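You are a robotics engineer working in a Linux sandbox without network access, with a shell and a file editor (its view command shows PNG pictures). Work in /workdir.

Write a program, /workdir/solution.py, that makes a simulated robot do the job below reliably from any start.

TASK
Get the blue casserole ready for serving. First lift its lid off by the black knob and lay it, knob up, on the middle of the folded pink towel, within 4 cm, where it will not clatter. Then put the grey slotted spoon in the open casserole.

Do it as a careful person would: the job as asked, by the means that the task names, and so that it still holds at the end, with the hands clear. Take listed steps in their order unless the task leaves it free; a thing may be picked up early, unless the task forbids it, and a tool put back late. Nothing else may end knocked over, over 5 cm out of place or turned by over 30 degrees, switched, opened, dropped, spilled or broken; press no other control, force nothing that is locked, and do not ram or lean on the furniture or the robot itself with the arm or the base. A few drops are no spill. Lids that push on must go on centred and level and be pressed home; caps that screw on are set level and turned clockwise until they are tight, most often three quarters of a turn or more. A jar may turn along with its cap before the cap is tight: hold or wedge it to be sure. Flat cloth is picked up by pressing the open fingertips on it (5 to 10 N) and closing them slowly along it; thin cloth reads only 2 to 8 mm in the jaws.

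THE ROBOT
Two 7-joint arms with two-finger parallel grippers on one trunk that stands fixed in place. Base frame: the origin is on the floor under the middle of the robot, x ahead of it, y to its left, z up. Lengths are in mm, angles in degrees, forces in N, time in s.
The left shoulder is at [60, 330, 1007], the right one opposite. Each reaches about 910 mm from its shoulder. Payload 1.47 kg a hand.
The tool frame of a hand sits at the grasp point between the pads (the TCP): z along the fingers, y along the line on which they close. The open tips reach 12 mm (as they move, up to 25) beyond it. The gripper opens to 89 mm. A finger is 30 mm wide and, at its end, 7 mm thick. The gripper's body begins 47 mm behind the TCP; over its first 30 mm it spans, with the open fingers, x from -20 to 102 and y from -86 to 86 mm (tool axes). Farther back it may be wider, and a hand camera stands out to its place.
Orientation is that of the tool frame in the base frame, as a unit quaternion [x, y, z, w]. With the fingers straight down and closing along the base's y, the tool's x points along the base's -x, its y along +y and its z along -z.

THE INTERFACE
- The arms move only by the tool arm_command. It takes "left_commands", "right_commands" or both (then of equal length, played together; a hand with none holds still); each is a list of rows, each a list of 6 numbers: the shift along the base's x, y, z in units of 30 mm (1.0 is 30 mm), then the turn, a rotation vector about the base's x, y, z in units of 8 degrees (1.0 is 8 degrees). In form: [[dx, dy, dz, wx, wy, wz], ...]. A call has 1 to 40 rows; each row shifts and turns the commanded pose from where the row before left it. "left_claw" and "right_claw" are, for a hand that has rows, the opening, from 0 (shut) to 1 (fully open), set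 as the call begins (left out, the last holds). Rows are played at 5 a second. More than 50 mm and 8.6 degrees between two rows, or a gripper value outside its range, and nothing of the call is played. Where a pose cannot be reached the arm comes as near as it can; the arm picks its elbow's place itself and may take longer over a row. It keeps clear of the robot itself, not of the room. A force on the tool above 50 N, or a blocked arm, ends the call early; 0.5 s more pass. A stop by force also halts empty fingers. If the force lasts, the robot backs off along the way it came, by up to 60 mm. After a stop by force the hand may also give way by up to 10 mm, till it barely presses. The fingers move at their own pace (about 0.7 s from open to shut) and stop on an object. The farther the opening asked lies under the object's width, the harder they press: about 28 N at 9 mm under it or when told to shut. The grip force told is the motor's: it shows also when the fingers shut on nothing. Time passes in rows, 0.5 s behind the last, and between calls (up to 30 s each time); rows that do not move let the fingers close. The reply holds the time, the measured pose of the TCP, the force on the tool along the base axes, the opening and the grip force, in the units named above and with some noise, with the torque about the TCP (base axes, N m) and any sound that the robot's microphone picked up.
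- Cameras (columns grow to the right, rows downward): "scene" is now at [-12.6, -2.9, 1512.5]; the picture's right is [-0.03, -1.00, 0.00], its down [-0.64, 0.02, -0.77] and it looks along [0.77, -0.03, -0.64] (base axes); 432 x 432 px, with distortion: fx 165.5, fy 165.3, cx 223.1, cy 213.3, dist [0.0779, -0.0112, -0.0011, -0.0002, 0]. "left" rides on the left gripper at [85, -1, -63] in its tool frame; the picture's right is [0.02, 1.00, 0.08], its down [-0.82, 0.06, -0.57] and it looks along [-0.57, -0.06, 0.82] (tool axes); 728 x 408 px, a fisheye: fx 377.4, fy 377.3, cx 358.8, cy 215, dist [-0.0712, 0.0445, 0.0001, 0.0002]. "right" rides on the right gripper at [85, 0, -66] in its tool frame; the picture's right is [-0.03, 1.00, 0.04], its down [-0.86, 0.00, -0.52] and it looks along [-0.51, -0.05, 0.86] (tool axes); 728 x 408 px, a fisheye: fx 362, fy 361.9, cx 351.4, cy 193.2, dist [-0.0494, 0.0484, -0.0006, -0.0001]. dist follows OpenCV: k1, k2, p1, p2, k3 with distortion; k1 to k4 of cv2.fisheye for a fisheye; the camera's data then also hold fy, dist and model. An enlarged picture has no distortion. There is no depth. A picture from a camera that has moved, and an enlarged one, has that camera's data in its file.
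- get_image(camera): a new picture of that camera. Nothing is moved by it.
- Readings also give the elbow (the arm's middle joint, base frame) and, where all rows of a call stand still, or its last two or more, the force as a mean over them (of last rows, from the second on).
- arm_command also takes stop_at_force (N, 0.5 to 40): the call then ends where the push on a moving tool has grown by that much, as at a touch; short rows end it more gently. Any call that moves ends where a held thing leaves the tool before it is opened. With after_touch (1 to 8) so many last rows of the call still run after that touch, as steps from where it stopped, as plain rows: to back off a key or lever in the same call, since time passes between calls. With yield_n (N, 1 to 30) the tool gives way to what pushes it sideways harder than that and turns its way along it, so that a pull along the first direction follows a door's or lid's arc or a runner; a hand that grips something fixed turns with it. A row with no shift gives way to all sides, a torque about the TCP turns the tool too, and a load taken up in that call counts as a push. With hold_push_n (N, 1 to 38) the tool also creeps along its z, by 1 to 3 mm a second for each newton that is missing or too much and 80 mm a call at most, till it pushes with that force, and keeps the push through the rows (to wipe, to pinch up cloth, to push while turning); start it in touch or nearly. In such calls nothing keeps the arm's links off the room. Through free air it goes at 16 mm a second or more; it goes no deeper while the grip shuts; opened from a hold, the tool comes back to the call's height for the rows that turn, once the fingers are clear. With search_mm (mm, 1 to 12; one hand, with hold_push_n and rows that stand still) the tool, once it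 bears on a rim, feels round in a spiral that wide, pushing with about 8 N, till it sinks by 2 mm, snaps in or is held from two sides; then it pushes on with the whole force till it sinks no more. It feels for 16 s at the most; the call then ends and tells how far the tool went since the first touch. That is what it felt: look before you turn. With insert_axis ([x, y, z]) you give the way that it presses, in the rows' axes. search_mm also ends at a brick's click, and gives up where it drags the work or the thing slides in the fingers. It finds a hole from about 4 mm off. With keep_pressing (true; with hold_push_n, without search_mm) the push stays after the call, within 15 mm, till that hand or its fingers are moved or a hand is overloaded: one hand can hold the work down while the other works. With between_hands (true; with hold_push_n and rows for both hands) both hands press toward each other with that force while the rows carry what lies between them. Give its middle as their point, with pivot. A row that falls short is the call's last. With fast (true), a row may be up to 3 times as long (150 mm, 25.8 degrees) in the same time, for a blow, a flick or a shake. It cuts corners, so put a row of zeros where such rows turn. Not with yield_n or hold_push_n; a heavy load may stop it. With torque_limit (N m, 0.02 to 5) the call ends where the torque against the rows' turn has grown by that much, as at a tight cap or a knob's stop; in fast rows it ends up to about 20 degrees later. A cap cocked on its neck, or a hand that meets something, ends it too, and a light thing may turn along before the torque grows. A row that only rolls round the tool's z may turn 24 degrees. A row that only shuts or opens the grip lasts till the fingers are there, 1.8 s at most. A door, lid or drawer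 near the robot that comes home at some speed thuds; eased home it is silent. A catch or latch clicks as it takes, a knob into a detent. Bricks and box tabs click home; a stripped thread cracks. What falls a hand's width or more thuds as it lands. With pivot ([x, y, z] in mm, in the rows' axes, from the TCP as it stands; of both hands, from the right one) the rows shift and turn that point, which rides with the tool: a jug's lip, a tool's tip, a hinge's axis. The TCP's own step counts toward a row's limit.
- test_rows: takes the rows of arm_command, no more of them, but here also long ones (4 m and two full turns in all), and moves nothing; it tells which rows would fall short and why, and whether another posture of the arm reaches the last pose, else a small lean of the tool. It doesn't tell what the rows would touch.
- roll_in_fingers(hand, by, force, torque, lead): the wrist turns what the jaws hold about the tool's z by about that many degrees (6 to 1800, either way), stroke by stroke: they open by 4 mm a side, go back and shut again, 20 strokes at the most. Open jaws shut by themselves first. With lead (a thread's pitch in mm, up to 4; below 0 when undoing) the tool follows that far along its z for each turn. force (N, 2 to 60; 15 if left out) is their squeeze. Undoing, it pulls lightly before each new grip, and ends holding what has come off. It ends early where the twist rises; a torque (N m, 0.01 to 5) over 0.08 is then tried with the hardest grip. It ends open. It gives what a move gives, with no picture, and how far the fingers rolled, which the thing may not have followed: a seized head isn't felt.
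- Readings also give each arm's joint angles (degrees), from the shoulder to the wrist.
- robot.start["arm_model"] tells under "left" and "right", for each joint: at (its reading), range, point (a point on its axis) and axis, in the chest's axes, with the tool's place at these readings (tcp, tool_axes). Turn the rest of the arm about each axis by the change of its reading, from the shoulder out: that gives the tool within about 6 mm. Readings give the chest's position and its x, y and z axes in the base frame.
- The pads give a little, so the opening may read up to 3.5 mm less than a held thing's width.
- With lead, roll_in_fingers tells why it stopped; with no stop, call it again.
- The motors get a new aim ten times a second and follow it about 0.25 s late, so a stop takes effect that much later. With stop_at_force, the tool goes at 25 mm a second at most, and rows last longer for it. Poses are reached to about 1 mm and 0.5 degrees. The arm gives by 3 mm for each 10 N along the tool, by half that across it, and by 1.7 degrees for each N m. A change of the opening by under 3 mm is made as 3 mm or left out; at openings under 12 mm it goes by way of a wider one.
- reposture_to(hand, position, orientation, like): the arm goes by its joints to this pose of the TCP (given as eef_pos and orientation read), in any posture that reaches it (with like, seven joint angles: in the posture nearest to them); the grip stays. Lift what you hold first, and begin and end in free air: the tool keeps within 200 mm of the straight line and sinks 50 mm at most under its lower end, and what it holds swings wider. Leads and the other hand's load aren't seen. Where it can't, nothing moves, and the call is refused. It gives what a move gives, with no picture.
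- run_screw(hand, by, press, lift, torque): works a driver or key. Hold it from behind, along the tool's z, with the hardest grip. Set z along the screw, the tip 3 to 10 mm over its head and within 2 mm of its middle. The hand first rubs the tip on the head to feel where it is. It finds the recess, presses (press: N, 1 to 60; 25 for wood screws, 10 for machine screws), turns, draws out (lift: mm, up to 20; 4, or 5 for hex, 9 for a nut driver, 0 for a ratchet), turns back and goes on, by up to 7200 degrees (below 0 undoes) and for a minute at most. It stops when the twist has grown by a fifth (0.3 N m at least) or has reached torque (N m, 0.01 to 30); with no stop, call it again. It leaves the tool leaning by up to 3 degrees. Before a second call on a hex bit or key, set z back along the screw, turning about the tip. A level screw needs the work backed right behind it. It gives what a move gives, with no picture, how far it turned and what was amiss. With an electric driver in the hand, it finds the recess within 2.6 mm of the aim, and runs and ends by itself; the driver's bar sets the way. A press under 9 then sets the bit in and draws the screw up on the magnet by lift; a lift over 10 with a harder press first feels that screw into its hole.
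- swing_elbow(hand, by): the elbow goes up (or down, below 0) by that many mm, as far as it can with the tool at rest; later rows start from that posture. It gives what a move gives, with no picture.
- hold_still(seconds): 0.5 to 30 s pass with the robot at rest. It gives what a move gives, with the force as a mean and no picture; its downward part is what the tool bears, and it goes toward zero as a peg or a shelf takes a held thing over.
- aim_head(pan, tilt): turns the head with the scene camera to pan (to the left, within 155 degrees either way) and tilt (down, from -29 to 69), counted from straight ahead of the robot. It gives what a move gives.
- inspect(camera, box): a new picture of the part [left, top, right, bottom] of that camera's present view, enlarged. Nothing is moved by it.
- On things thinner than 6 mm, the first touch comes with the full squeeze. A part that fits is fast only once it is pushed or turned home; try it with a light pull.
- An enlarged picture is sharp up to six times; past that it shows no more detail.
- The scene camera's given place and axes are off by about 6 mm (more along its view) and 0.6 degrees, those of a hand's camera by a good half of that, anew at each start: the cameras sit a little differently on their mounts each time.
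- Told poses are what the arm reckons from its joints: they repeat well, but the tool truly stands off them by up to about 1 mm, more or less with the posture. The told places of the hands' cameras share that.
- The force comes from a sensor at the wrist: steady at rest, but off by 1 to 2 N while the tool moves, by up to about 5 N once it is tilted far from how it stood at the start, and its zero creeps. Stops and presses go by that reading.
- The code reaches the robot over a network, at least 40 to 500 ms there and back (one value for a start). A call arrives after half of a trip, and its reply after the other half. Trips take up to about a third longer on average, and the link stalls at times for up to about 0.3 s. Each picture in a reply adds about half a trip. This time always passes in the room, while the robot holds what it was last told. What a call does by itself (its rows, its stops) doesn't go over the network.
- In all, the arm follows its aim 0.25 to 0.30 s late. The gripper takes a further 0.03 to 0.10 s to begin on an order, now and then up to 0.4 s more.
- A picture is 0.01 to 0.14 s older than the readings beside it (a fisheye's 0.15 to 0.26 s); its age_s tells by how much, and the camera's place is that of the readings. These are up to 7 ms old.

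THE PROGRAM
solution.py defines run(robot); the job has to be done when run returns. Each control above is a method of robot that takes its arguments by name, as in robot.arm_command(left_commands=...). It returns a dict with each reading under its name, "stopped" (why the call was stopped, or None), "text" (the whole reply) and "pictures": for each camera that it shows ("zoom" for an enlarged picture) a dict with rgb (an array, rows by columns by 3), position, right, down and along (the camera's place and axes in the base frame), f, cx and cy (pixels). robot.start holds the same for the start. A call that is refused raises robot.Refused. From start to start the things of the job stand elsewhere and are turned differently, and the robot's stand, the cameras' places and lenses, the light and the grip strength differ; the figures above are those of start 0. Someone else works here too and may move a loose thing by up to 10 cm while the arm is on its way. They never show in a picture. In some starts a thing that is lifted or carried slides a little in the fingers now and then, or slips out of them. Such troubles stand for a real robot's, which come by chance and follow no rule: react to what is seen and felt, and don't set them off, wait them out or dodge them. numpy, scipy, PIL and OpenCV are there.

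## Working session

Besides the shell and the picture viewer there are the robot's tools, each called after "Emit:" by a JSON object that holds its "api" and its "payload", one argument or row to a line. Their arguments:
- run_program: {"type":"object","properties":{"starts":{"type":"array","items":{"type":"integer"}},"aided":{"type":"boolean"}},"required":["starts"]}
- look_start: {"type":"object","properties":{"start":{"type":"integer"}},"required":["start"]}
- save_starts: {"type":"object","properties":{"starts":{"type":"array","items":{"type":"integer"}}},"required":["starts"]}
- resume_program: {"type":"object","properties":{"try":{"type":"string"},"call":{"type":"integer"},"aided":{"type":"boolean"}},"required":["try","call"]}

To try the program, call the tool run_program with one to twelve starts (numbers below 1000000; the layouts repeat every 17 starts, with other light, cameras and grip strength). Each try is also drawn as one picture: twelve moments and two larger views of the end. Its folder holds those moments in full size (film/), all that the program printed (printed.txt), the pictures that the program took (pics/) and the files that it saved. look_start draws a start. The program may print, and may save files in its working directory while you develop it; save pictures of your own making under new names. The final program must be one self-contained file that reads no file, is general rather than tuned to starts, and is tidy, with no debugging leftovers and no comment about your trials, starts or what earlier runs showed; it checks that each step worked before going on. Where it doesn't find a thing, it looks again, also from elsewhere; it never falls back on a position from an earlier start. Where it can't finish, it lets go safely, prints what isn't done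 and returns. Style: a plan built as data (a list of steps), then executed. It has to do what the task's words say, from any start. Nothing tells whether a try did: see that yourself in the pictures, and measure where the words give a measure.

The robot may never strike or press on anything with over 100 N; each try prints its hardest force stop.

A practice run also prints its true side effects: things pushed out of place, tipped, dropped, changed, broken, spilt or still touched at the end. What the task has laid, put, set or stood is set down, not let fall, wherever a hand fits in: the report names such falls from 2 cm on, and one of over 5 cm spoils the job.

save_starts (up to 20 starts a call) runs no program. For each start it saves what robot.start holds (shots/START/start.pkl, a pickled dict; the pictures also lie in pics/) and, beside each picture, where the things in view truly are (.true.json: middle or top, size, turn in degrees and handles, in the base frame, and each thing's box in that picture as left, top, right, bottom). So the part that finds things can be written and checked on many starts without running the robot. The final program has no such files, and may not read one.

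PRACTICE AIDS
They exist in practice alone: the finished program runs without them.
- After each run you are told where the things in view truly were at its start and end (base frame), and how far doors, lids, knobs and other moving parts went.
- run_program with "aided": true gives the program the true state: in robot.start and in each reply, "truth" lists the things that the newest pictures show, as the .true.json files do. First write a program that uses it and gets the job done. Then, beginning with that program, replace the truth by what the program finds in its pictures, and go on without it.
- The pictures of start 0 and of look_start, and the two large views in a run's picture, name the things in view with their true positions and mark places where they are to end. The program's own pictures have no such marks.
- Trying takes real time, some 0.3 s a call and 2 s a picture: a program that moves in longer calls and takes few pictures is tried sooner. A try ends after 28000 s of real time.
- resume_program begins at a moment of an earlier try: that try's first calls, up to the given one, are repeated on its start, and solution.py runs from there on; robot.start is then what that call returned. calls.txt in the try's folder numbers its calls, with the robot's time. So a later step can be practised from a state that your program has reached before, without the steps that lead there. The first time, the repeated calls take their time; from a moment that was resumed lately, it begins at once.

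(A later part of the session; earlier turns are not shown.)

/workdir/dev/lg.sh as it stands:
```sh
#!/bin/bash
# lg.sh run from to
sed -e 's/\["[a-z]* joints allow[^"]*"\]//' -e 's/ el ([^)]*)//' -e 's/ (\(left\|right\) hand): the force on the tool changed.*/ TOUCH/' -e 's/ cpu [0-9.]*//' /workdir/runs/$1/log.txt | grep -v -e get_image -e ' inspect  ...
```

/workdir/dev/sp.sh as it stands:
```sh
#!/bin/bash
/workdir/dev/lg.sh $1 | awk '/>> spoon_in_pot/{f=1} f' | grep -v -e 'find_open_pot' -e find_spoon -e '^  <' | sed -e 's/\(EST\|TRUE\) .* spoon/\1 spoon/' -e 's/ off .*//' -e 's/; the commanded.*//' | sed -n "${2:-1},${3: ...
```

Emit:
{"api": "run_program", "payload": {
  "starts": [170,171,172,176],
  "aided": true
}}

```text
start 170: the program ran to its end; ended at 154 s after 92 calls; force stops 0; side effects: slotted spoon was dropped, not set down; slotted spoon was let fall 12 cm into its place; picture: runs/018_start170/film.png
truly, at the start (base frame, mm): casserole lid middle [631.0, -4.0, 986.0], turned -163.0 degrees; folded hand towel middle [667.0, -314.0, 885.0], turned 179.0 degrees; slotted spoon middle [616.0, 260.0, 870.0], turned -164.0 degrees; casserole middle [631.0, -4.0, 912.0], turned -163.0 degrees; pad coffee maker lid latch middle [555.0, 519.0, 1107.0], slid to 0.0 (shut 0.0, open 20.0); pad coffee maker brew button middle [561.0, 515.0, 1077.0], slid to -0.0 (shut 0.0, open 3.0)
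truly, at the end (base frame, mm): casserole lid middle [664.0, -314.0, 942.0], turned 169.0 degrees; folded hand towel middle [667.0, -314.0, 885.0], turned 179.0 degrees; slotted spoon middle [662.0, -23.0, 935.0], turned 151.0 degrees; casserole middle [631.0, -4.0, 912.0], turned -163.0 degrees; pad coffee maker lid latch middle [555.0, 519.0, 1107.0], slid to 0.0 (shut 0.0, open 20.0); pad coffee maker brew button middle [561.0, 515.0, 1077.0], slid to -0.0 (shut 0.0, open 3.0); pad coffee maker lid middle [625.0, 569.0, 1116.0], turned to -0.0 degrees (shut 0.0, open 100.0); water tank middle [652.0, 443.0, 963.0], turned 179.0 degrees; spray bottle trigger middle [780.0, -471.0, 1084.0], turned to -0.0 degrees (shut 0.0, open 20.0); pad coffee maker middle [658.0, 521.0, 984.0], turned -91.0 degrees; coffee pad middle [519.0, 457.0, 863.0], turned 179.0 degrees; coffee jug middle [599.0, 567.0, 940.0], turned -91.0 degrees; coffee pad middle [520.0, 535.0, 863.0], turned 179.0 degrees; spray bottle middle [773.0, -507.0, 994.0], turned -101.0 degrees; coffee pad middle [521.0, 613.0, 863.0], turned 179.0 degrees; donated book middle [825.0, -237.0, 1553.0], turned -91.0 degrees
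truly, parts that move: pad coffee maker lid latch slides from 0 (shut) to 20 (open) mm: 0 at the start, 0 to 0 on the way, 0 at the end; pad coffee maker brew button slides from 0 (shut) to 3 (open) mm: -0 at the start, -0 to -0 on the way, -0 at the end; pad coffee maker lid turns from 0 (shut) to 100 (open) degrees: -0 at the start, -0 to -0 on the way, -0 at the end; warming plate switch slides from 0 (shut) to 20 (open) mm: 0 at the start, 0 to 0 on the way, 0 at the end; spray bottle trigger turns from 0 (shut) to 20 (open) degrees: -0 at the start, -0 to -0 on the way, -0 at the end; hand vacuum power button slides from 0 (shut) to 2 (open) mm: -0 at the start, -0 to -0 on the way, -0 at the end
Setback while trying to put the spoon in the casserole: the spoon has slipped out of the fingers
Done: the lid lies on the towel and the spoon is in the casserole.

start 171: the program ran to its end; ended at 237 s after 118 calls; force stops 0; side effects: none; picture: runs/018_start171/film.png
truly, at the start (base frame, mm): casserole lid middle [627.0, 28.0, 988.0], turned -8.0 degrees; folded hand towel middle [661.0, -276.0, 880.0], turned -177.0 degrees; slotted spoon middle [575.0, 244.0, 865.0], turned 18.0 degrees; casserole middle [627.0, 28.0, 909.0], turned -8.0 degrees; pad coffee maker lid latch middle [487.0, 546.0, 1101.0], slid to 0.0 (shut 0.0, open 20.0); pad coffee maker brew button middle [493.0, 543.0, 1071.0], slid to -0.0 (shut 0.0, open 3.0)
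truly, at the end (base frame, mm): casserole lid middle [659.0, -280.0, 939.0], turned -39.0 degrees; folded hand towel middle [661.0, -276.0, 880.0], turned -177.0 degrees; slotted spoon middle [600.0, 1.0, 934.0], turned 43.0 degrees; casserole middle [627.0, 28.0, 909.0], turned -8.0 degrees; pad coffee maker lid latch middle [487.0, 546.0, 1101.0], slid to 0.0 (shut 0.0, open 20.0); pad coffee maker brew button middle [493.0, 543.0, 1071.0], slid to -0.0 (shut 0.0, open 3.0); pad coffee maker lid middle [553.0, 601.0, 1111.0], turned to -0.0 degrees (shut 0.0, open 100.0); water tank middle [589.0, 478.0, 957.0], turned -177.0 degrees; pad coffee maker middle [590.0, 556.0, 978.0], turned -87.0 degrees; warming plate switch middle [515.0, 492.0, 883.0], slid to 0.0 (shut 0.0, open 20.0); coffee pad middle [452.0, 471.0, 857.0], turned -170.0 degrees; coffee jug middle [528.0, 598.0, 935.0], turned -87.0 degrees; spray bottle trigger middle [890.0, -473.0, 1079.0], turned to -0.0 degrees (shut 0.0, open 20.0); coffee pad middle [451.0, 560.0, 857.0], turned -177.0 degrees; spray bottle middle [855.0, -485.0, 988.0], turned -161.0 degrees; coffee pad middle [449.0, 658.0, 857.0], turned -157.0 degrees
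truly, parts that move: pad coffee maker lid latch slides from 0 (shut) to 20 (open) mm: 0 at the start, 0 to 0 on the way, 0 at the end; pad coffee maker brew button slides from 0 (shut) to 3 (open) mm: -0 at the start, -0 to -0 on the way, -0 at the end; pad coffee maker lid turns from 0 (shut) to 100 (open) degrees: -0 at the start, -0 to -0 on the way, -0 at the end; warming plate switch slides from 0 (shut) to 20 (open) mm: 0 at the start, 0 to 0 on the way, 0 at the end; spray bottle trigger turns from 0 (shut) to 20 (open) degrees: -0 at the start, -0 to -0 on the way, -0 at the end; hand vacuum power button slides from 0 (shut) to 2 (open) mm: -0 at the start, -0 to -0 on the way, -0 at the end
Setback while trying to put the spoon in the casserole: the spoon isn't under the hand
Setback while trying to put the spoon in the casserole: the spoon has slipped out of the fingers
Setback while trying to put the spoon in the casserole: the spoon has slipped out of the fingers
Done: the lid lies on the towel and the spoon is in the casserole.

start 172: the program ran to its end; ended at 163 s after 90 calls; force stops 0; side effects: slotted spoon was dropped, not set down; slotted spoon was let fall 16 cm into its place; picture: runs/018_start172/film.png
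truly, at the start (base frame, mm): casserole lid middle [784.0, 65.0, 995.0], turned 92.0 degrees; folded hand towel middle [659.0, -240.0, 889.0], turned 90.0 degrees; slotted spoon middle [589.0, 282.0, 874.0], turned 172.0 degrees; casserole middle [784.0, 65.0, 917.0], turned 92.0 degrees; pad coffee maker lid latch middle [496.0, 556.0, 1110.0], slid to 0.0 (shut 0.0, open 20.0)
truly, at the end (base frame, mm): casserole lid middle [654.0, -235.0, 947.0], turned 73.0 degrees; folded hand towel middle [659.0, -240.0, 889.0], turned 90.0 degrees; slotted spoon middle [814.0, 42.0, 942.0], turned 139.0 degrees; casserole middle [784.0, 65.0, 917.0], turned 92.0 degrees; pad coffee maker lid latch middle [496.0, 556.0, 1110.0], slid to 0.0 (shut 0.0, open 20.0); pad coffee maker brew button middle [502.0, 553.0, 1081.0], slid to -0.0 (shut 0.0, open 3.0); pad coffee maker lid middle [562.0, 611.0, 1120.0], turned to -0.0 degrees (shut 0.0, open 100.0); water tank middle [598.0, 488.0, 967.0], turned -177.0 degrees; spray bottle trigger middle [838.0, -454.0, 1088.0], turned to -0.0 degrees (shut 0.0, open 20.0); pad coffee maker middle [598.0, 566.0, 988.0], turned -87.0 degrees; coffee pad middle [466.0, 461.0, 867.0], turned 177.0 degrees; coffee jug middle [536.0, 607.0, 944.0], turned -87.0 degrees; coffee pad middle [459.0, 570.0, 867.0], turned -177.0 degrees; spray bottle middle [855.0, -486.0, 997.0], turned -62.0 degrees; coffee pad middle [453.0, 662.0, 867.0], turned -151.0 degrees; donated book middle [773.0, 410.0, 1545.0], turned -87.0 degrees
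truly, parts that move: pad coffee maker lid latch slides from 0 (shut) to 20 (open) mm: 0 at the start, 0 to 0 on the way, 0 at the end; pad coffee maker brew button slides from 0 (shut) to 3 (open) mm: -0 at the start, -0 to -0 on the way, -0 at the end; pad coffee maker lid turns from 0 (shut) to 100 (open) degrees: -0 at the start, -0 to -0 on the way, -0 at the end; warming plate switch slides from 0 (shut) to 20 (open) mm: 0 at the start, 0 to 0 on the way, 0 at the end; spray bottle trigger turns from 0 (shut) to 20 (open) degrees: -0 at the start, -0 to -0 on the way, -0 at the end
Setback while trying to put the spoon in the casserole: the spoon has slipped out of the fingers
Done: the lid lies on the towel and the spoon is in the casserole.

start 176: the program ran to its end; ended at 163 s after 94 calls; force stops 0; side effects: slotted spoon was dropped, not set down; slotted spoon was let fall 5 cm into its place; picture: runs/018_start176/film.png
truly, at the start (base frame, mm): casserole lid middle [762.0, -32.0, 999.0], turned 0.0 degrees; folded hand towel middle [723.0, -294.0, 891.0], turned -12.0 degrees; slotted spoon middle [759.0, 212.0, 876.0], turned 6.0 degrees; casserole middle [762.0, -32.0, 920.0], turned 0.0 degrees
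truly, at the end (base frame, mm): casserole lid middle [725.0, -293.0, 950.0], turned -20.0 degrees; folded hand towel middle [723.0, -294.0, 891.0], turned -12.0 degrees; slotted spoon middle [728.0, -13.0, 945.0], turned -29.0 degrees; casserole middle [761.0, -32.0, 920.0], turned 0.0 degrees; pad coffee maker brew button middle [610.0, 508.0, 1082.0], slid to -0.0 (shut 0.0, open 3.0); pad coffee maker lid middle [674.0, 562.0, 1122.0], turned to -0.0 degrees (shut 0.0, open 100.0); water tank middle [701.0, 436.0, 968.0], turned 179.0 degrees; warming plate switch middle [628.0, 455.0, 894.0], slid to 0.0 (shut 0.0, open 20.0); coffee pad middle [568.0, 450.0, 868.0], turned 179.0 degrees; pad coffee maker middle [707.0, 514.0, 989.0], turned -91.0 degrees; coffee jug middle [648.0, 560.0, 946.0], turned -91.0 degrees; coffee pad middle [569.0, 528.0, 868.0], turned 179.0 degrees; spray bottle trigger middle [853.0, -531.0, 1090.0], turned to -0.0 degrees (shut 0.0, open 20.0); coffee pad middle [570.0, 606.0, 868.0], turned 179.0 degrees; spray bottle middle [818.0, -542.0, 999.0], turned -163.0 degrees
truly, parts that move: pad coffee maker lid latch slides from 0 (shut) to 20 (open) mm: 0 at the start, 0 to 0 on the way, 0 at the end; pad coffee maker brew button slides from 0 (shut) to 3 (open) mm: -0 at the start, -0 to -0 on the way, -0 at the end; pad coffee maker lid turns from 0 (shut) to 100 (open) degrees: -0 at the start, -0 to -0 on the way, -0 at the end; warming plate switch slides from 0 (shut) to 20 (open) mm: 0 at the start, 0 to 0 on the way, 0 at the end; spray bottle trigger turns from 0 (shut) to 20 (open) degrees: -0 at the start, -0 to -0 on the way, -0 at the end; hand vacuum power button slides from 0 (shut) to 2 (open) mm: -0 at the start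, -0 to -0 on the way, -0 at the end
Setback while trying to put the spoon in the casserole: the spoon has slipped out of the fingers
Done: the lid lies on the towel and the spoon is in the casserole.
```

```bash
cd /workdir && dev/sp.sh 018_start170 | awk '/DROP/{f=1} f' | cut -c1-200 | head -70
```

```text
DROP carry_spoon 1.0
    59 t97.0 l n31  (710.2,-50.1,1142.5) q (16,26,18,78,-14,31,8) F (0.0,0.5,-1.0) T (-0.08,-0.03,-0.04) w 20.5  
    60 t98.9 l n4  (710.1,-50.1,1142.4) q (16,26,18,78,-14,31,8) F (0.0,0.5,-0.4) T (-0.08,-0.02,-0.04) w 59.3  ["left joints allow a turn about the tool's z of: [200.0, -190.0]", 'heard: thud']
    61 t100.9 l n5  (710.2,-50.1,1142.5) q (16,26,18,78,-14,31,8) F (-0.1,0.5,-0.4) T (-0.08,-0.03,-0.04) w 0.0  
      EST spoon (748,-72,1146) (150,32,0)
      TRUE spoon (740,-65,980) 153.0 33 [845.0, 1026.0]
## Setback while trying to put the spoon in the casserole: the spoon has slipped out of the fingers
>> let_go
    62 t102.7 l n5  (710.2,-50.1,1142.5) q (16,26,18,78,-14,31,8) F (0.0,0.3,-0.3) T (-0.06,-0.02,-0.03) w 20.1  
>> spoon_in_pot
    63 t104.7 l n7  (631.0,-51.4,1163.9) q (17,15,20,84,-12,44,11) F (-0.1,0.3,-0.3) T (-0.06,-0.02,-0.02) w 88.9  
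    65 t106.9 l n7  (672.9,18.3,1164.4) q (10,15,20,83,-4,44,-1) F (-0.3,0.3,-0.3) T (-0.06,-0.06,0.00) w 88.9  
      . best_spoon None 
      . best_spoon spoon (734.0,-66.5,983.2) (153.0,30.0,0.0) score 0.83
      EST spoon (734,-67,983) (153,30,0)
>> choose_hold
      . plan_carry carry left cost 0 room 29 hold (39,0,20) (-15,-0) rest False end (742,-69,984) yaw 150 
>> reach_for_spoon
    68 t112.8 l n11  (694.9,-46.4,1040.6) q (21,25,11,92,-20,18,18) F (0.0,0.3,-0.2) T (-0.05,-0.01,-0.02) w 40.3  
    69 t114.0 l n3 6 (695.2,-46.8,1026.2) q (22,26,10,93,-20,16,19) F (0.0,0.3,-0.2) T (-0.06,-0.01,-0.02) w 40.3  
      EST spoon (734,-67,983) (152,30,-1)
>> grip_spoon
    71 t115.2 l n2  (695.3,-45.6,1019.6) q (21,26,10,94,-20,16,18) F (-0.1,0.3,-0.3) T (-0.06,-0.03,-0.02) w 40.3  
    72 t117.4 l n8 6 (696.2,-46.6,988.2) q (23,29,8,95,-22,12,20) F (0.0,0.4,-0.2) T (-0.06,-0.01,-0.04) w 40.3  
    73 t120.0 l n9 4 (694.8,-45.1,974.8) q (23,29,7,97,-23,10,21) F (-0.1,0.5,-0.3) T (-0.08,-0.02,-0.03) w 40.3  
    74 t121.8 l n5  (694.7,-45.4,975.1) q (23,29,8,97,-23,10,21) F (0.1,0.2,0.0) T (-0.07,-0.05,-0.02) w 20.1  
      TRUE spoon (738,-68,980) 152.0 32 [845.0, 1026.0]
>> carry_spoon
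      . plan_route carry left cost 0 room 29 hold (39,0,20) (-15,-0) rest False end (742,-69,984) yaw 150 
    75 t125.3 l n14  (709.6,-50.4,1142.4) q (18,25,16,77,-13,32,8) F (-0.1,0.2,-1.0) T (-0.07,-0.05,-0.01) w 20.1  
      EST spoon (747,-72,1146) (150,32,0)
      TRUE spoon (752,-75,1149) 151.0 34 [1006.0, 1196.0]
>> set_spoon_down
    78 t129.4 l n15  (705.3,-48.1,1002.4) q (20,29,11,93,-18,12,14) F (-0.2,0.4,-1.0) T (-0.08,-0.05,-0.03) w 20.1  
    79 t133.9 l n24 3 (703.3,-46.8,979.0) q (21,31,10,95,-18,9,14) F (-0.7,0.7,0.1) T (-0.08,-0.06,-0.03) w 20.1 stopped in row 20 TOUCH
    80 t135.9 l n5  (703.3,-46.8,979.0) q (21,31,10,95,-18,9,14) F (-0.1,0.2,-0.4) T (-0.04,-0.03,-0.01) w 44.1  
    81 t138.5 l n10  (703.9,-46.9,1087.6) q (18,25,15,86,-14,24,9) F (-0.3,0.2,-0.4) T (-0.05,-0.06,0.00) w 44.1  
      EST spoon (741,-69,982) (150,31,0)
      TRUE spoon (739,-67,980) 151.0 32 [845.0, 1026.0]
>> spoon_in_pot
    82 t140.8 l n8  (620.0,-43.6,1165.6) q (19,14,18,83,-9,48,8) F (-0.1,0.3,-0.6) T (-0.07,-0.04,-0.02) w 88.9  
    84 t143.0 l n7  (660.2,24.3,1165.4) q (12,14,17,83,-3,48,-2) F (-0.1,0.3,-0.3) T (-0.06,-0.02,-0.01) w 88.9  
      . best_spoon spoon (734.5,-69.3,985.5) (150.2,29.7,0.2) score 0.85
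      EST spoon (735,-69,986) (150,30,0)
>> lid_on_towel
    86 t148.0 l n18  (527.6,363.6,1166.7) q (-4,-25,0,122,-0,51,0) F (-0.1,0.3,-0.4) T (-0.04,-0.04,-0.01) w 88.9  
    87 t149.8 r n6  (626.0,-351.8,1167.3) q (11,-7,-13,105,1,49,-5) F (-0.3,0.1,0.3) T (-0.02,-0.02,0.01) w 88.9  
    89 t152.0 r n7  (624.1,-270.9,1167.3) q (14,-6,-6,105,-5,49,7) F (-0.2,0.2,0.4) T (-0.01,0.01,0.01) w 88.9  
      . knob_fit (661.8,-310.5,965.1) 
      . find_towel towel (661,-314,913) y-2 (223,163) 
>> hands_clear
>> go_home
    92 t154.3 r n5  (598.9,-292.8,1168.0) q (13,-12,-8,109,-3,49,2) F (0.0,0.2,0.4) T (-0.02,0.04,0.00) w 88.9  
>> hands_clear
## Done: the lid lies on the towel and the spoon is in the casserole.
```

```bash
cd /workdir && dev/sp.sh 018_start171 | cut -c1-190 | head -120
```

```text
>> spoon_in_pot
      . best_spoon None 
      . best_spoon None 
      . best_spoon spoon (473.0,211.5,859.9) (18.1,0.0,0.0) score 0.66
    45 t76.4 r n6  (598.3,-292.9,1160.1) q (14,-12,-9,111,-3,48,2) F (0.0,0.2,0.0) T (-0.04,0.01,-0.02) w 88.8  
    46 t79.2 l n10  (505.6,203.3,1161.0) q (6,-27,9,123,2,50,3) F (-0.5,0.2,-0.1) T (-0.03,-0.07,0.02) w 88.8  
    48 t81.8 l n7  (520.8,282.6,1161.2) q (5,-26,-0,124,5,50,-8) F (-0.8,0.3,-0.1) T (-0.04,-0.10,0.03) w 88.8  
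      . best_spoon spoon (476.0,211.0,861.0) (18.3,-0.4,0.0) score 0.80
      EST spoon (476,211,860) (18,0,0)
>> choose_hold
      . plan_carry carry left cost 0 room 28 hold (41,0,20) (15,0) rest False end (485,26,984) yaw 0 
>> reach_for_spoon
    51 t87.1 l n11  (515.4,224.7,1033.1) q (-2,-12,17,123,-5,56,35) F (-0.4,0.3,-0.3) T (-0.04,-0.06,0.00) w 40.8  
    52 t92.3 l n22 6 (515.1,224.7,924.7) q (-2,-6,18,134,-10,39,42) F (-0.3,0.2,-0.2) T (-0.03,-0.04,0.00) w 40.8  
      TRUE spoon (538,120,862) 30.0 3 [851.0, 879.0]
## Setback while trying to put the spoon in the casserole: the spoon isn't under the hand
>> let_go
    54 t95.9 l n12  (515.3,224.2,1082.1) q (-1,-13,16,115,-5,65,35) F (-0.6,0.3,-0.4) T (-0.05,-0.08,0.00) w 40.8  
      TRUE spoon (537,123,862) 26.0 0 [853.0, 877.0]
>> spoon_in_pot
    55 t98.3 l n8  (508.5,204.0,1160.8) q (6,-26,8,123,2,50,4) F (-1.0,0.4,0.1) T (-0.06,-0.10,0.01) w 88.8  
    57 t101.1 l n7  (523.8,282.2,1161.3) q (6,-26,-1,123,4,50,-8) F (-0.5,0.2,-0.1) T (-0.04,-0.07,0.03) w 88.8  
      . best_spoon spoon (535.5,122.1,866.4) (25.8,0.0,0.0) score 0.76
      EST spoon (535,122,860) (26,0,0)
>> choose_hold
      . plan_carry carry left cost 43 room 17 hold (144,4,22) (-15,12) rest True end (508,232,860) yaw 24 
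>> reach_for_spoon
    60 t108.8 l n15  (662.9,188.7,1032.5) q (4,39,3,52,16,95,32) F (-0.1,0.2,-0.2) T (-0.03,-0.04,-0.01) w 29.5  
    61 t114.0 l n22 6 (662.8,188.7,927.0) q (5,37,3,73,17,78,27) F (0.0,0.1,0.0) T (-0.02,-0.04,-0.01) w 29.5  
      EST spoon (541,124,860) (26,0,0)
>> grip_spoon
    63 t116.0 l n4  (669.0,190.0,919.2) q (5,39,3,71,17,78,26) F (-0.2,0.0,-0.1) T (-0.02,-0.05,-0.01) w 29.5  
    64 t118.5 l n8 6 (669.0,189.8,889.8) q (5,40,3,73,17,74,26) F (-0.1,0.0,-0.2) T (-0.01,-0.05,-0.02) w 29.5  
    65 t120.7 l n14 4 (669.5,190.4,885.1) q (5,40,3,73,17,74,25) F (-0.3,0.2,0.2) T (-0.02,-0.02,-0.01) w 29.5 stopped in row 7 TOUCH
    66 t121.9 l n2  (669.2,190.1,887.4) q (5,40,3,73,17,74,25) F (0.1,0.1,-0.1) T (-0.02,0.00,-0.03) w 29.5  
    67 t124.1 l n5  (669.1,190.3,887.2) q (5,40,3,73,17,74,25) F (-0.3,0.8,-0.1) T (0.03,0.01,-0.13) w 9.2  
      TRUE spoon (537,123,862) 25.0 2 [853.0, 878.0]
>> carry_spoon
      . plan_route carry left cost 0 room 20 hold (144,4,22) (-15,12) rest True end (508,232,860) yaw 24 
DROP carry_spoon 0.62
    68 t127.2 l n11  (671.6,220.0,1035.2) q (2,41,3,48,16,98,30) F (-0.1,0.0,-1.2) T (-0.01,-0.06,-0.03) w 9.2  
    69 t129.2 l n4  (671.6,220.0,1034.9) q (2,41,3,48,16,98,30) F (-0.1,0.1,-0.2) T (-0.02,-0.03,-0.02) w 60.0  
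    70 t131.3 l n5  (671.6,220.0,1034.9) q (2,41,3,48,16,98,30) F (0.0,0.1,-0.3) T (-0.04,-0.02,-0.02) w 0.0  
      EST spoon (544,153,1013) (26,-0,0)
      TRUE spoon (550,153,862) 15.0 16 [844.0, 886.0]
## Setback while trying to put the spoon in the casserole: the spoon has slipped out of the fingers
>> let_go
    71 t133.3 l n5  (671.6,220.0,1034.9) q (2,41,3,48,16,98,30) F (-0.1,0.0,-0.2) T (-0.01,-0.03,-0.01) w 19.9  
>> spoon_in_pot
    72 t136.3 l n11  (570.5,158.4,1160.8) q (11,-12,7,111,-1,48,5) F (-0.6,0.2,-0.1) T (-0.04,-0.08,0.02) w 88.8  
    74 t138.9 l n7  (590.9,235.7,1160.5) q (9,-12,0,111,4,48,-7) F (-0.3,0.3,0.3) T (-0.05,-0.01,0.00) w 88.8  
      . best_spoon spoon (549.4,152.2,860.2) (14.8,1.1,-0.0) score 0.81
      EST spoon (549,152,860) (15,0,0)
>> choose_hold
      . plan_carry carry left cost 22 room 17 hold (144,4,20) (-7,-12) rest False end (517,-63,984) yaw 40 
>> reach_for_spoon
    77 t147.0 l n27  (687.2,192.8,1033.4) q (7,42,0,47,14,94,-159) F (-0.2,0.3,-0.5) T (-0.06,-0.04,0.00) w 29.5  
    78 t152.2 l n22 6 (686.4,192.4,925.2) q (9,39,-2,70,15,75,-163) F (-0.1,0.0,-0.5) T (-0.02,-0.02,-0.02) w 29.5  
      EST spoon (552,156,860) (16,0,0)
>> grip_spoon
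    80 t154.3 l n4  (690.8,199.8,918.9) q (8,40,-2,69,16,75,-163) F (0.0,-0.1,-0.6) T (-0.01,-0.01,-0.02) w 29.5  
    81 t156.6 l n8 6 (689.9,200.0,888.0) q (8,41,-2,72,16,70,-164) F (-0.2,0.1,-0.4) T (-0.03,-0.04,0.00) w 29.5  
    82 t158.7 l n14 4 (690.2,199.9,883.7) q (8,40,-2,74,16,69,-164) F (-0.1,0.2,0.4) T (-0.01,-0.05,-0.01) w 29.5 stopped in row 7 TOUCH
    83 t160.0 l n2  (690.1,199.9,885.8) q (8,40,-2,73,16,69,-164) F (-0.1,0.3,-0.5) T (-0.06,-0.03,0.00) w 29.5  
    84 t162.2 l n5  (690.1,199.9,885.7) q (8,40,-2,73,16,69,-164) F (-0.4,0.1,-0.5) T (-0.04,-0.09,0.00) w 9.2  
      TRUE spoon (549,155,862) 16.0 14 [846.0, 884.0]
>> carry_spoon
      . plan_route carry left cost 3 room 20 hold (144,4,20) (-7,-12) rest False end (517,-63,984) yaw 40 
    85 t164.2 l n25  (685.1,208.6,963.8) q (6,37,-1,66,15,80,-162) F (-0.1,0.0,-1.2) T (-0.04,-0.04,-0.01) w 0.0 stopped in row 6 (left hand): the held thing left the tool
      EST spoon (547,164,944) (16,0,-0)
      TRUE spoon (552,159,862) 14.0 0 [853.0, 877.0]
## Setback while trying to put the spoon in the casserole: the spoon has slipped out of the fingers
>> let_go
    86 t166.3 l n5  (685.1,208.3,964.2) q (6,37,-1,66,15,80,-162) F (0.1,0.0,-0.3) T (-0.01,0.00,-0.02) w 19.9  
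    87 t168.7 l n8  (685.3,208.7,1051.2) q (5,42,0,44,14,97,-158) F (-0.1,0.2,-0.6) T (-0.05,-0.03,-0.01) w 19.9  
>> spoon_in_pot
    88 t174.1 l n23  (578.9,156.2,1160.8) q (10,-11,8,110,-1,48,5) F (-0.4,0.4,-0.3) T (-0.06,-0.07,0.03) w 88.8  
    90 t176.7 l n7  (599.2,234.5,1160.9) q (8,-10,1,110,4,48,-7) F (-0.4,-0.1,-0.1) T (0.01,-0.06,0.05) w 88.8  
      . best_spoon spoon (551.2,158.4,858.3) (14.3,0.4,-0.0) score 0.81
      EST spoon (551,158,860) (14,0,0)
>> choose_hold
      . plan_carry carry left cost 19 room 19 hold (145,4,19) (0,-12) rest False end (517,-63,984) yaw 40 
>> reach_for_spoon
    93 t184.9 l n27  (690.1,198.7,1033.2) q (8,31,-1,65,12,79,-160) F (-0.5,-0.1,-0.6) T (-0.01,-0.10,0.02) w 29.5  
    94 t190.1 l n22 6 (690.3,198.2,922.7) q (8,33,0,81,12,62,-163) F (-0.1,-0.1,-0.5) T (0.00,-0.04,0.01) w 29.5  
      EST spoon (556,163,860) (14,0,0)
>> grip_spoon
    96 t192.1 l n4  (694.8,202.9,916.8) q (8,34,0,80,12,62,-163) F (-0.2,-0.2,-0.5) T (0.02,-0.04,0.01) w 29.5  
    97 t194.5 l n8 6 (695.5,202.4,886.8) q (9,36,-1,82,14,58,-165) F (-0.2,-0.2,-0.5) T (0.01,-0.05,0.01) w 29.5  
    98 t196.7 l n14 4 (696.0,202.6,882.3) q (9,36,-1,82,14,58,-165) F (-0.5,-0.1,0.3) T (0.02,-0.03,0.01) w 29.5 stopped in row 7 TOUCH
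    99 t197.9 l n2  (695.8,202.6,884.4) q (9,36,-1,82,14,58,-165) F (-0.1,-0.2,-0.6) T (0.01,-0.03,0.00) w 29.5  
    100 t200.0 l n5  (695.7,202.6,884.2) q (9,36,-1,82,14,58,-165) F (0.0,-0.3,-0.5) T (0.01,0.00,0.02) w 8.8  
      TRUE spoon (552,160,862) 15.0 2 [852.0, 878.0]
>> carry_spoon
      . plan_route carry left cost 1 room 30 hold (145,4,19) (0,-12) rest False end (517,-63,984) yaw 40 
    101 t205.9 l n25  (591.9,5.0,1035.1) q (28,20,2,83,4,65,-111) F (-0.2,-0.1,-1.4) T (0.04,-0.08,0.00) w 8.8  
      EST spoon (484,-91,1016) (40,0,-0)
      TRUE spoon (481,-96,1008) 41.0 3 [996.0, 1034.0]
>> set_spoon_down
    104 t209.8 l n11  (616.1,25.2,947.2) q (14,38,5,72,30,78,-126) F (0.1,-0.1,-1.4) T (0.01,-0.06,-0.05) w 8.8  
    105 t212.4 l n24 3 (617.4,26.6,937.8) q (14,38,6,72,30,77,-127) F (0.8,0.3,0.2) T (-0.06,0.04,-0.03) w 8.8 stopped in row 10 TOUCH
    106 t214.4 l n5  (616.8,25.7,938.1) q (14,38,6,72,30,77,-127) F (0.1,-0.3,-0.4) T (0.01,-0.02,-0.06) w 30.0  
    107 t217.4 l n11  (616.6,26.3,1080.2) q (13,41,8,45,28,98,-115) F (-0.1,-0.2,-0.4) T (0.01,-0.06,-0.04) w 30.0  
      EST spoon (518,-63,996) (40,31,0)
      TRUE spoon (531,-61,981) 43.0 34 [838.0, 1030.0]
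>> spoon_in_pot
    108 t221.6 l n17  (517.5,-31.8,1161.1) q (27,-3,12,102,-2,49,6) F (-0.3,0.1,-0.1) T (-0.03,-0.06,0.01) w 88.8  
    110 t224.2 l n7  (562.7,35.3,1161.2) q (23,-3,6,102,4,49,-7) F (-0.7,0.2,0.0) T (-0.03,-0.11,0.04) w 88.8  
      . best_spoon spoon (529.1,-60.8,983.2) (42.3,28.8,0.9) score 0.76
      EST spoon (529,-61,983) (42,29,1)
>> lid_on_towel
    112 t229.3 l n17  (529.0,362.7,1161.2) q (7,-26,-9,123,-6,49,4) F (-0.4,0.1,-0.5) T (-0.01,-0.08,0.02) w 88.8  
    113 t231.1 r n5  (622.2,-322.4,1160.5) q (14,-8,-13,107,1,48,-5) F (-0.1,-0.1,0.1) T (0.00,0.01,0.01) w 88.8  
    115 t233.6 r n7  (616.3,-243.5,1160.7) q (16,-7,-6,106,-5,48,7) F (0.0,-0.3,0.3) T (0.02,0.03,0.02) w 88.8  
      . knob_fit (655.8,-280.4,961.7) 
      . find_towel towel (655,-281,907) y0 (225,166) 
      EST spoon (529,-61,983) (42,29,1)
>> hands_clear
>> go_home
    118 t236.7 r n6  (597.9,-292.5,1161.3) q (14,-12,-9,111,-3,48,2) F (0.0,-0.1,0.2) T (-0.01,0.03,0.01) w 88.8  
```

```bash
cd /workdir && cat dev/ed.py dev/lint.py && grep -n '.\{121,\}' src/*.py; dev/lg.sh 018_start176 | grep -v -e EST -e TRUE | awk '/DROP/{f=1} f' | cut -c1-170 | head -50
```

```text
def sub(p,a,b):
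    s=open(p).read(); assert s.count(a)==1,(p,a,s.count(a)); open(p,'w').write(s.replace(a,b))
def block(p,a,b,new):
    s=open(p).read(); i=s.index(a); j=s.index(b,i) if b else len(s); open(p,'w').write(s[:i]+new+s[j:])
H,V,A,P,J=['/workdir/src/'+x for x in ('1_head.py','2_vision.py','3_arm.py','4_plan.py','5_job.py')]
import ast,builtins,dis,types,re,sol
src=open('/workdir/dev/sol.py').read()
def walk(c):
    for i in dis.get_instructions(c):
        if i.opname=='LOAD_GLOBAL' and not hasattr(sol,i.argval) and not hasattr(builtins,i.argval): print('undefined',i.argval,c.co_name)
    for k in c.co_consts:
        if isinstance(k,types.CodeType): walk(k)
walk(compile(src,'s','exec'))
t=ast.parse(src)
names=[n.name for n in ast.walk(t) if isinstance(n,(ast.FunctionDef,ast.ClassDef))]+[k for k in vars(sol) if not k.startswith('__')]
for n in sorted(set(names)):
    if len(re.findall(r'\b'+n+r'\b',src))<2 and n!='run': print('unused',n)
defined=set(names)|{n.attr for n in ast.walk(t) if isinstance(n,ast.Attribute) and isinstance(n.ctx,ast.Store)}
for n in ast.walk(t):
    if isinstance(n,ast.Attribute):
        o=n.value; o=o.id if isinstance(o,ast.Name) else o.attr if isinstance(o,ast.Attribute) else ''
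        if o in('self','world','arm','view','job','Job') and n.attr not in defined: print('no attr',o,n.attr,n.lineno)
print(src.count('\n'),'lines;',sum(len(l)>120 for l in src.split('\n')),'over 120')
src/2_vision.py:183:        inner, top, outer = (view.sample(view.tones, middles[:, None] + FINE_CIRCLE * (0.98 * world.radius + out))[..., :3]
src/2_vision.py:192:    return at_height(climb(lambda middle: scores(middle[None], 3)[0], guesses[np.argmax(rough)], [2, 2, 0], 1), world.table)
src/2_vision.py:412:        ends = [(view.down_to(butt - view.place, low + a), view.down_to(neck - view.place, low + b)) for a, b in heights]
src/2_vision.py:425:    heights = [(z + rise, z) for z in range(0, 150, 6) for rise in range(-72, 97, 8) if z + rise >= 0 and z - 1.5 * rise > -25]
src/2_vision.py:430:        bars = [bar for height in (0, 110) for bar in dark_bars(view, world.pot, height) if apart(bar[0], world.pot) < 420]
src/3_arm.py:103:        return np.vstack([placed(tool, hand_balls(opening)), links]), np.append(HAND_RADII, np.linspace(55, 85, len(links)))
src/3_arm.py:191:            camera = at_height(target - heading(yaw) * (height - target[2]) * np.tan(np.radians(tilt - VIEW_TILT)), height)
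src/4_plan.py:66:        return self.pot_tubes() + [(knob, 0, self.radius, knob[2] - 25), (knob, 0, 22, knob[2] + 7), (towel, 0, 135, towel[2])]
src/4_plan.py:136:    on_grip = [(along, width, 0, cost) for along, width, cost in ((40, 21, 0), (15, 23.5, 0.7), (-10, 25, 3), (-35, 25, 10))]
src/4_plan.py:196:    known = np.vstack([placed(world.spoon, bearers), world.pot + CIRCLE * world.radius * 0.9, world.towel.middle + CIRCLE * 80])
src/4_plan.py:200:        return all(cv2.pointPolygonTest(hull, point[:2].tolist(), True) > margin for point, margin in zip(points, margins))
src/4_plan.py:225:    costs = np.max([hand_costs(world, arm, holds, spoons) for spoons in (downs[:, 0], downs[:, 2], raised(downs[:, 2], 40))], axis=0)
src/4_plan.py:286:    return best_carry(world, [(carry.arm, [carry.hold], laying_costs(world, carry.arm, [carry.hold], downs))], downs, True)
src/5_job.py:115:                arm.deploy(bearing(world.pot - arm.shoulder), min(apart(world.pot, arm.shoulder) - 30, 590), world.table)
src/5_job.py:122:        return min(self.useful_arms(), key=lambda arm: apart(np.array(places), arm.shoulder).max() - 20 * (arm is self.arm))
src/5_job.py:274:                self.arm.move([self.lid_to(at_height(place, height)) for place in (world.knob, world.lid_spot())], CARRY_PACE)
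DROP carry_spoon 1.0
    59 t101.0 l n23  (622.8,17.7,1048.6) q (17,7,12,114,-28,16,33) F (-0.7,0.8,-0.5) T (-0.07,0.00,-0.06) w 20.8  
    60 t102.9 l n4  (623.0,17.7,1049.2) q (17,7,12,114,-28,16,32) F (-0.8,0.8,0.2) T (-0.08,-0.07,-0.04) w 59.5  
    61 t105.2 l n5  (622.9,17.6,1049.3) q (17,7,12,114,-28,16,32) F (-0.8,0.8,0.2) T (-0.09,-0.07,-0.05) w 0.0  
## Setback while trying to put the spoon in the casserole: the spoon has slipped out of the fingers
>> let_go
    62 t107.3 l n5  (622.9,17.6,1049.2) q (17,7,12,114,-28,16,32) F (-0.8,0.9,0.1) T (-0.10,-0.09,-0.05) w 19.9  
    63 t109.2 l n6  (623.1,18.2,1093.7) q (16,5,14,110,-21,22,26) F (-0.6,0.7,0.4) T (-0.06,-0.03,-0.05) w 19.9  
  < let_go 
>> spoon_in_pot
    64 t111.2 l n7  (615.8,-16.1,1173.0) q (17,12,18,82,-8,54,8) F (-0.4,0.6,0.0) T (-0.08,-0.04,-0.02) w 88.8  
    66 t113.6 l n7  (654.0,54.1,1173.9) q (10,12,16,82,-2,53,-2) F (-0.6,0.2,0.2) T (-0.01,-0.07,0.00) w 88.8  
      . find_open_pot (759.2,-38.2,863.7) 
      . best_spoon None 
      . best_spoon spoon (601.2,23.2,1002.7) (-20.7,32.7,0.5) score 0.83
      . find_spoon spoon (601.2,23.2,1002.7) (-20.7,32.7,0.5) score 0.83
  < spoon_in_pot False
>> choose_hold
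      . plan_carry carry left cost 7 room 26 hold (33,0,20) (45,0) rest False end (643,36,996) yaw -30 
  < choose_hold 
>> reach_for_spoon
    69 t118.9 l n10  (637.6,9.0,1062.2) q (20,30,15,65,-10,74,13) F (0.1,0.4,0.2) T (-0.06,0.03,-0.01) w 41.2  
    70 t120.4 l n4 6 (636.4,9.2,1046.6) q (20,29,15,69,-10,71,13) F (-0.1,0.4,0.3) T (-0.04,0.00,-0.01) w 41.2  
  < reach_for_spoon 
>> grip_spoon
    72 t121.7 l n2  (636.9,9.8,1040.7) q (20,28,14,71,-11,69,14) F (0.0,0.2,0.3) T (-0.03,0.01,0.00) w 41.2  
    73 t124.0 l n8 6 (636.4,9.3,1010.6) q (19,29,14,75,-10,65,14) F (-0.2,0.3,0.3) T (-0.04,-0.02,-0.01) w 41.2  
    74 t126.8 l n10 4 (636.3,9.3,997.6) q (19,29,14,78,-11,63,15) F (0.1,0.5,1.8) T (-0.08,-0.02,-0.01) w 41.2  
    75 t128.9 l n5  (636.1,9.0,999.1) q (19,28,14,78,-11,63,15) F (-1.1,0.8,4.0) T (-0.03,-0.01,0.00) w 20.4  
  < grip_spoon 
>> carry_spoon
      . plan_route carry left cost 0 room 26 hold (33,0,20) (45,0) rest False end (643,36,996) yaw -30 
    76 t132.0 l n12  (645.0,35.4,1106.0) q (13,14,15,89,-3,49,-1) F (-0.4,0.2,-0.6) T (0.02,0.00,0.00) w 20.4  
      . find_open_pot None 
      . find_open_pot (762.2,-33.2,863.7) 
  < carry_spoon 
>> set_spoon_down
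    79 t135.7 l n12  (675.4,17.1,1016.7) q (18,33,14,68,-8,64,0) F (0.0,0.3,-0.6) T (-0.03,0.04,-0.02) w 20.4  
    80 t141.0 l n23 3 (675.8,16.2,983.1) q (18,34,13,72,-8,61,1) F (0.6,0.0,0.8) T (-0.10,-0.13,0.01) w 20.4  
      . find_open_pot (759.2,-32.2,863.7) 
    82 t143.2 l n5  (675.6,16.0,982.6) q (18,34,13,73,-8,60,1) F (2.0,-1.0,-0.2) T (-0.06,-0.04,-0.02) w 43.9  
    83 t145.9 l n10  (674.6,15.9,1093.5) q (20,38,13,48,-8,81,0) F (-0.1,0.5,0.2) T (-0.05,-0.01,-0.01) w 44.4  
  < set_spoon_down 
>> spoon_in_pot
    84 t148.0 l n7  (651.4,-17.5,1173.9) q (21,19,14,72,-9,57,8) F (-0.5,0.5,0.2) T (-0.05,-0.06,0.00) w 88.8  
    86 t150.3 l n7  (687.8,53.7,1174.1) q (13,20,13,72,-4,57,-2) F (-0.5,0.5,0.4) T (-0.04,-0.03,-0.01) w 88.8  
      . find_open_pot (760.2,-35.2,863.7) 
      . best_spoon spoon (647.2,28.1,986.5) (-29.6,28.3,0.2) score 0.81
      . find_spoon spoon (647.2,28.1,986.5) (-29.6,28.3,0.2) score 0.81
  < spoon_in_pot True
```

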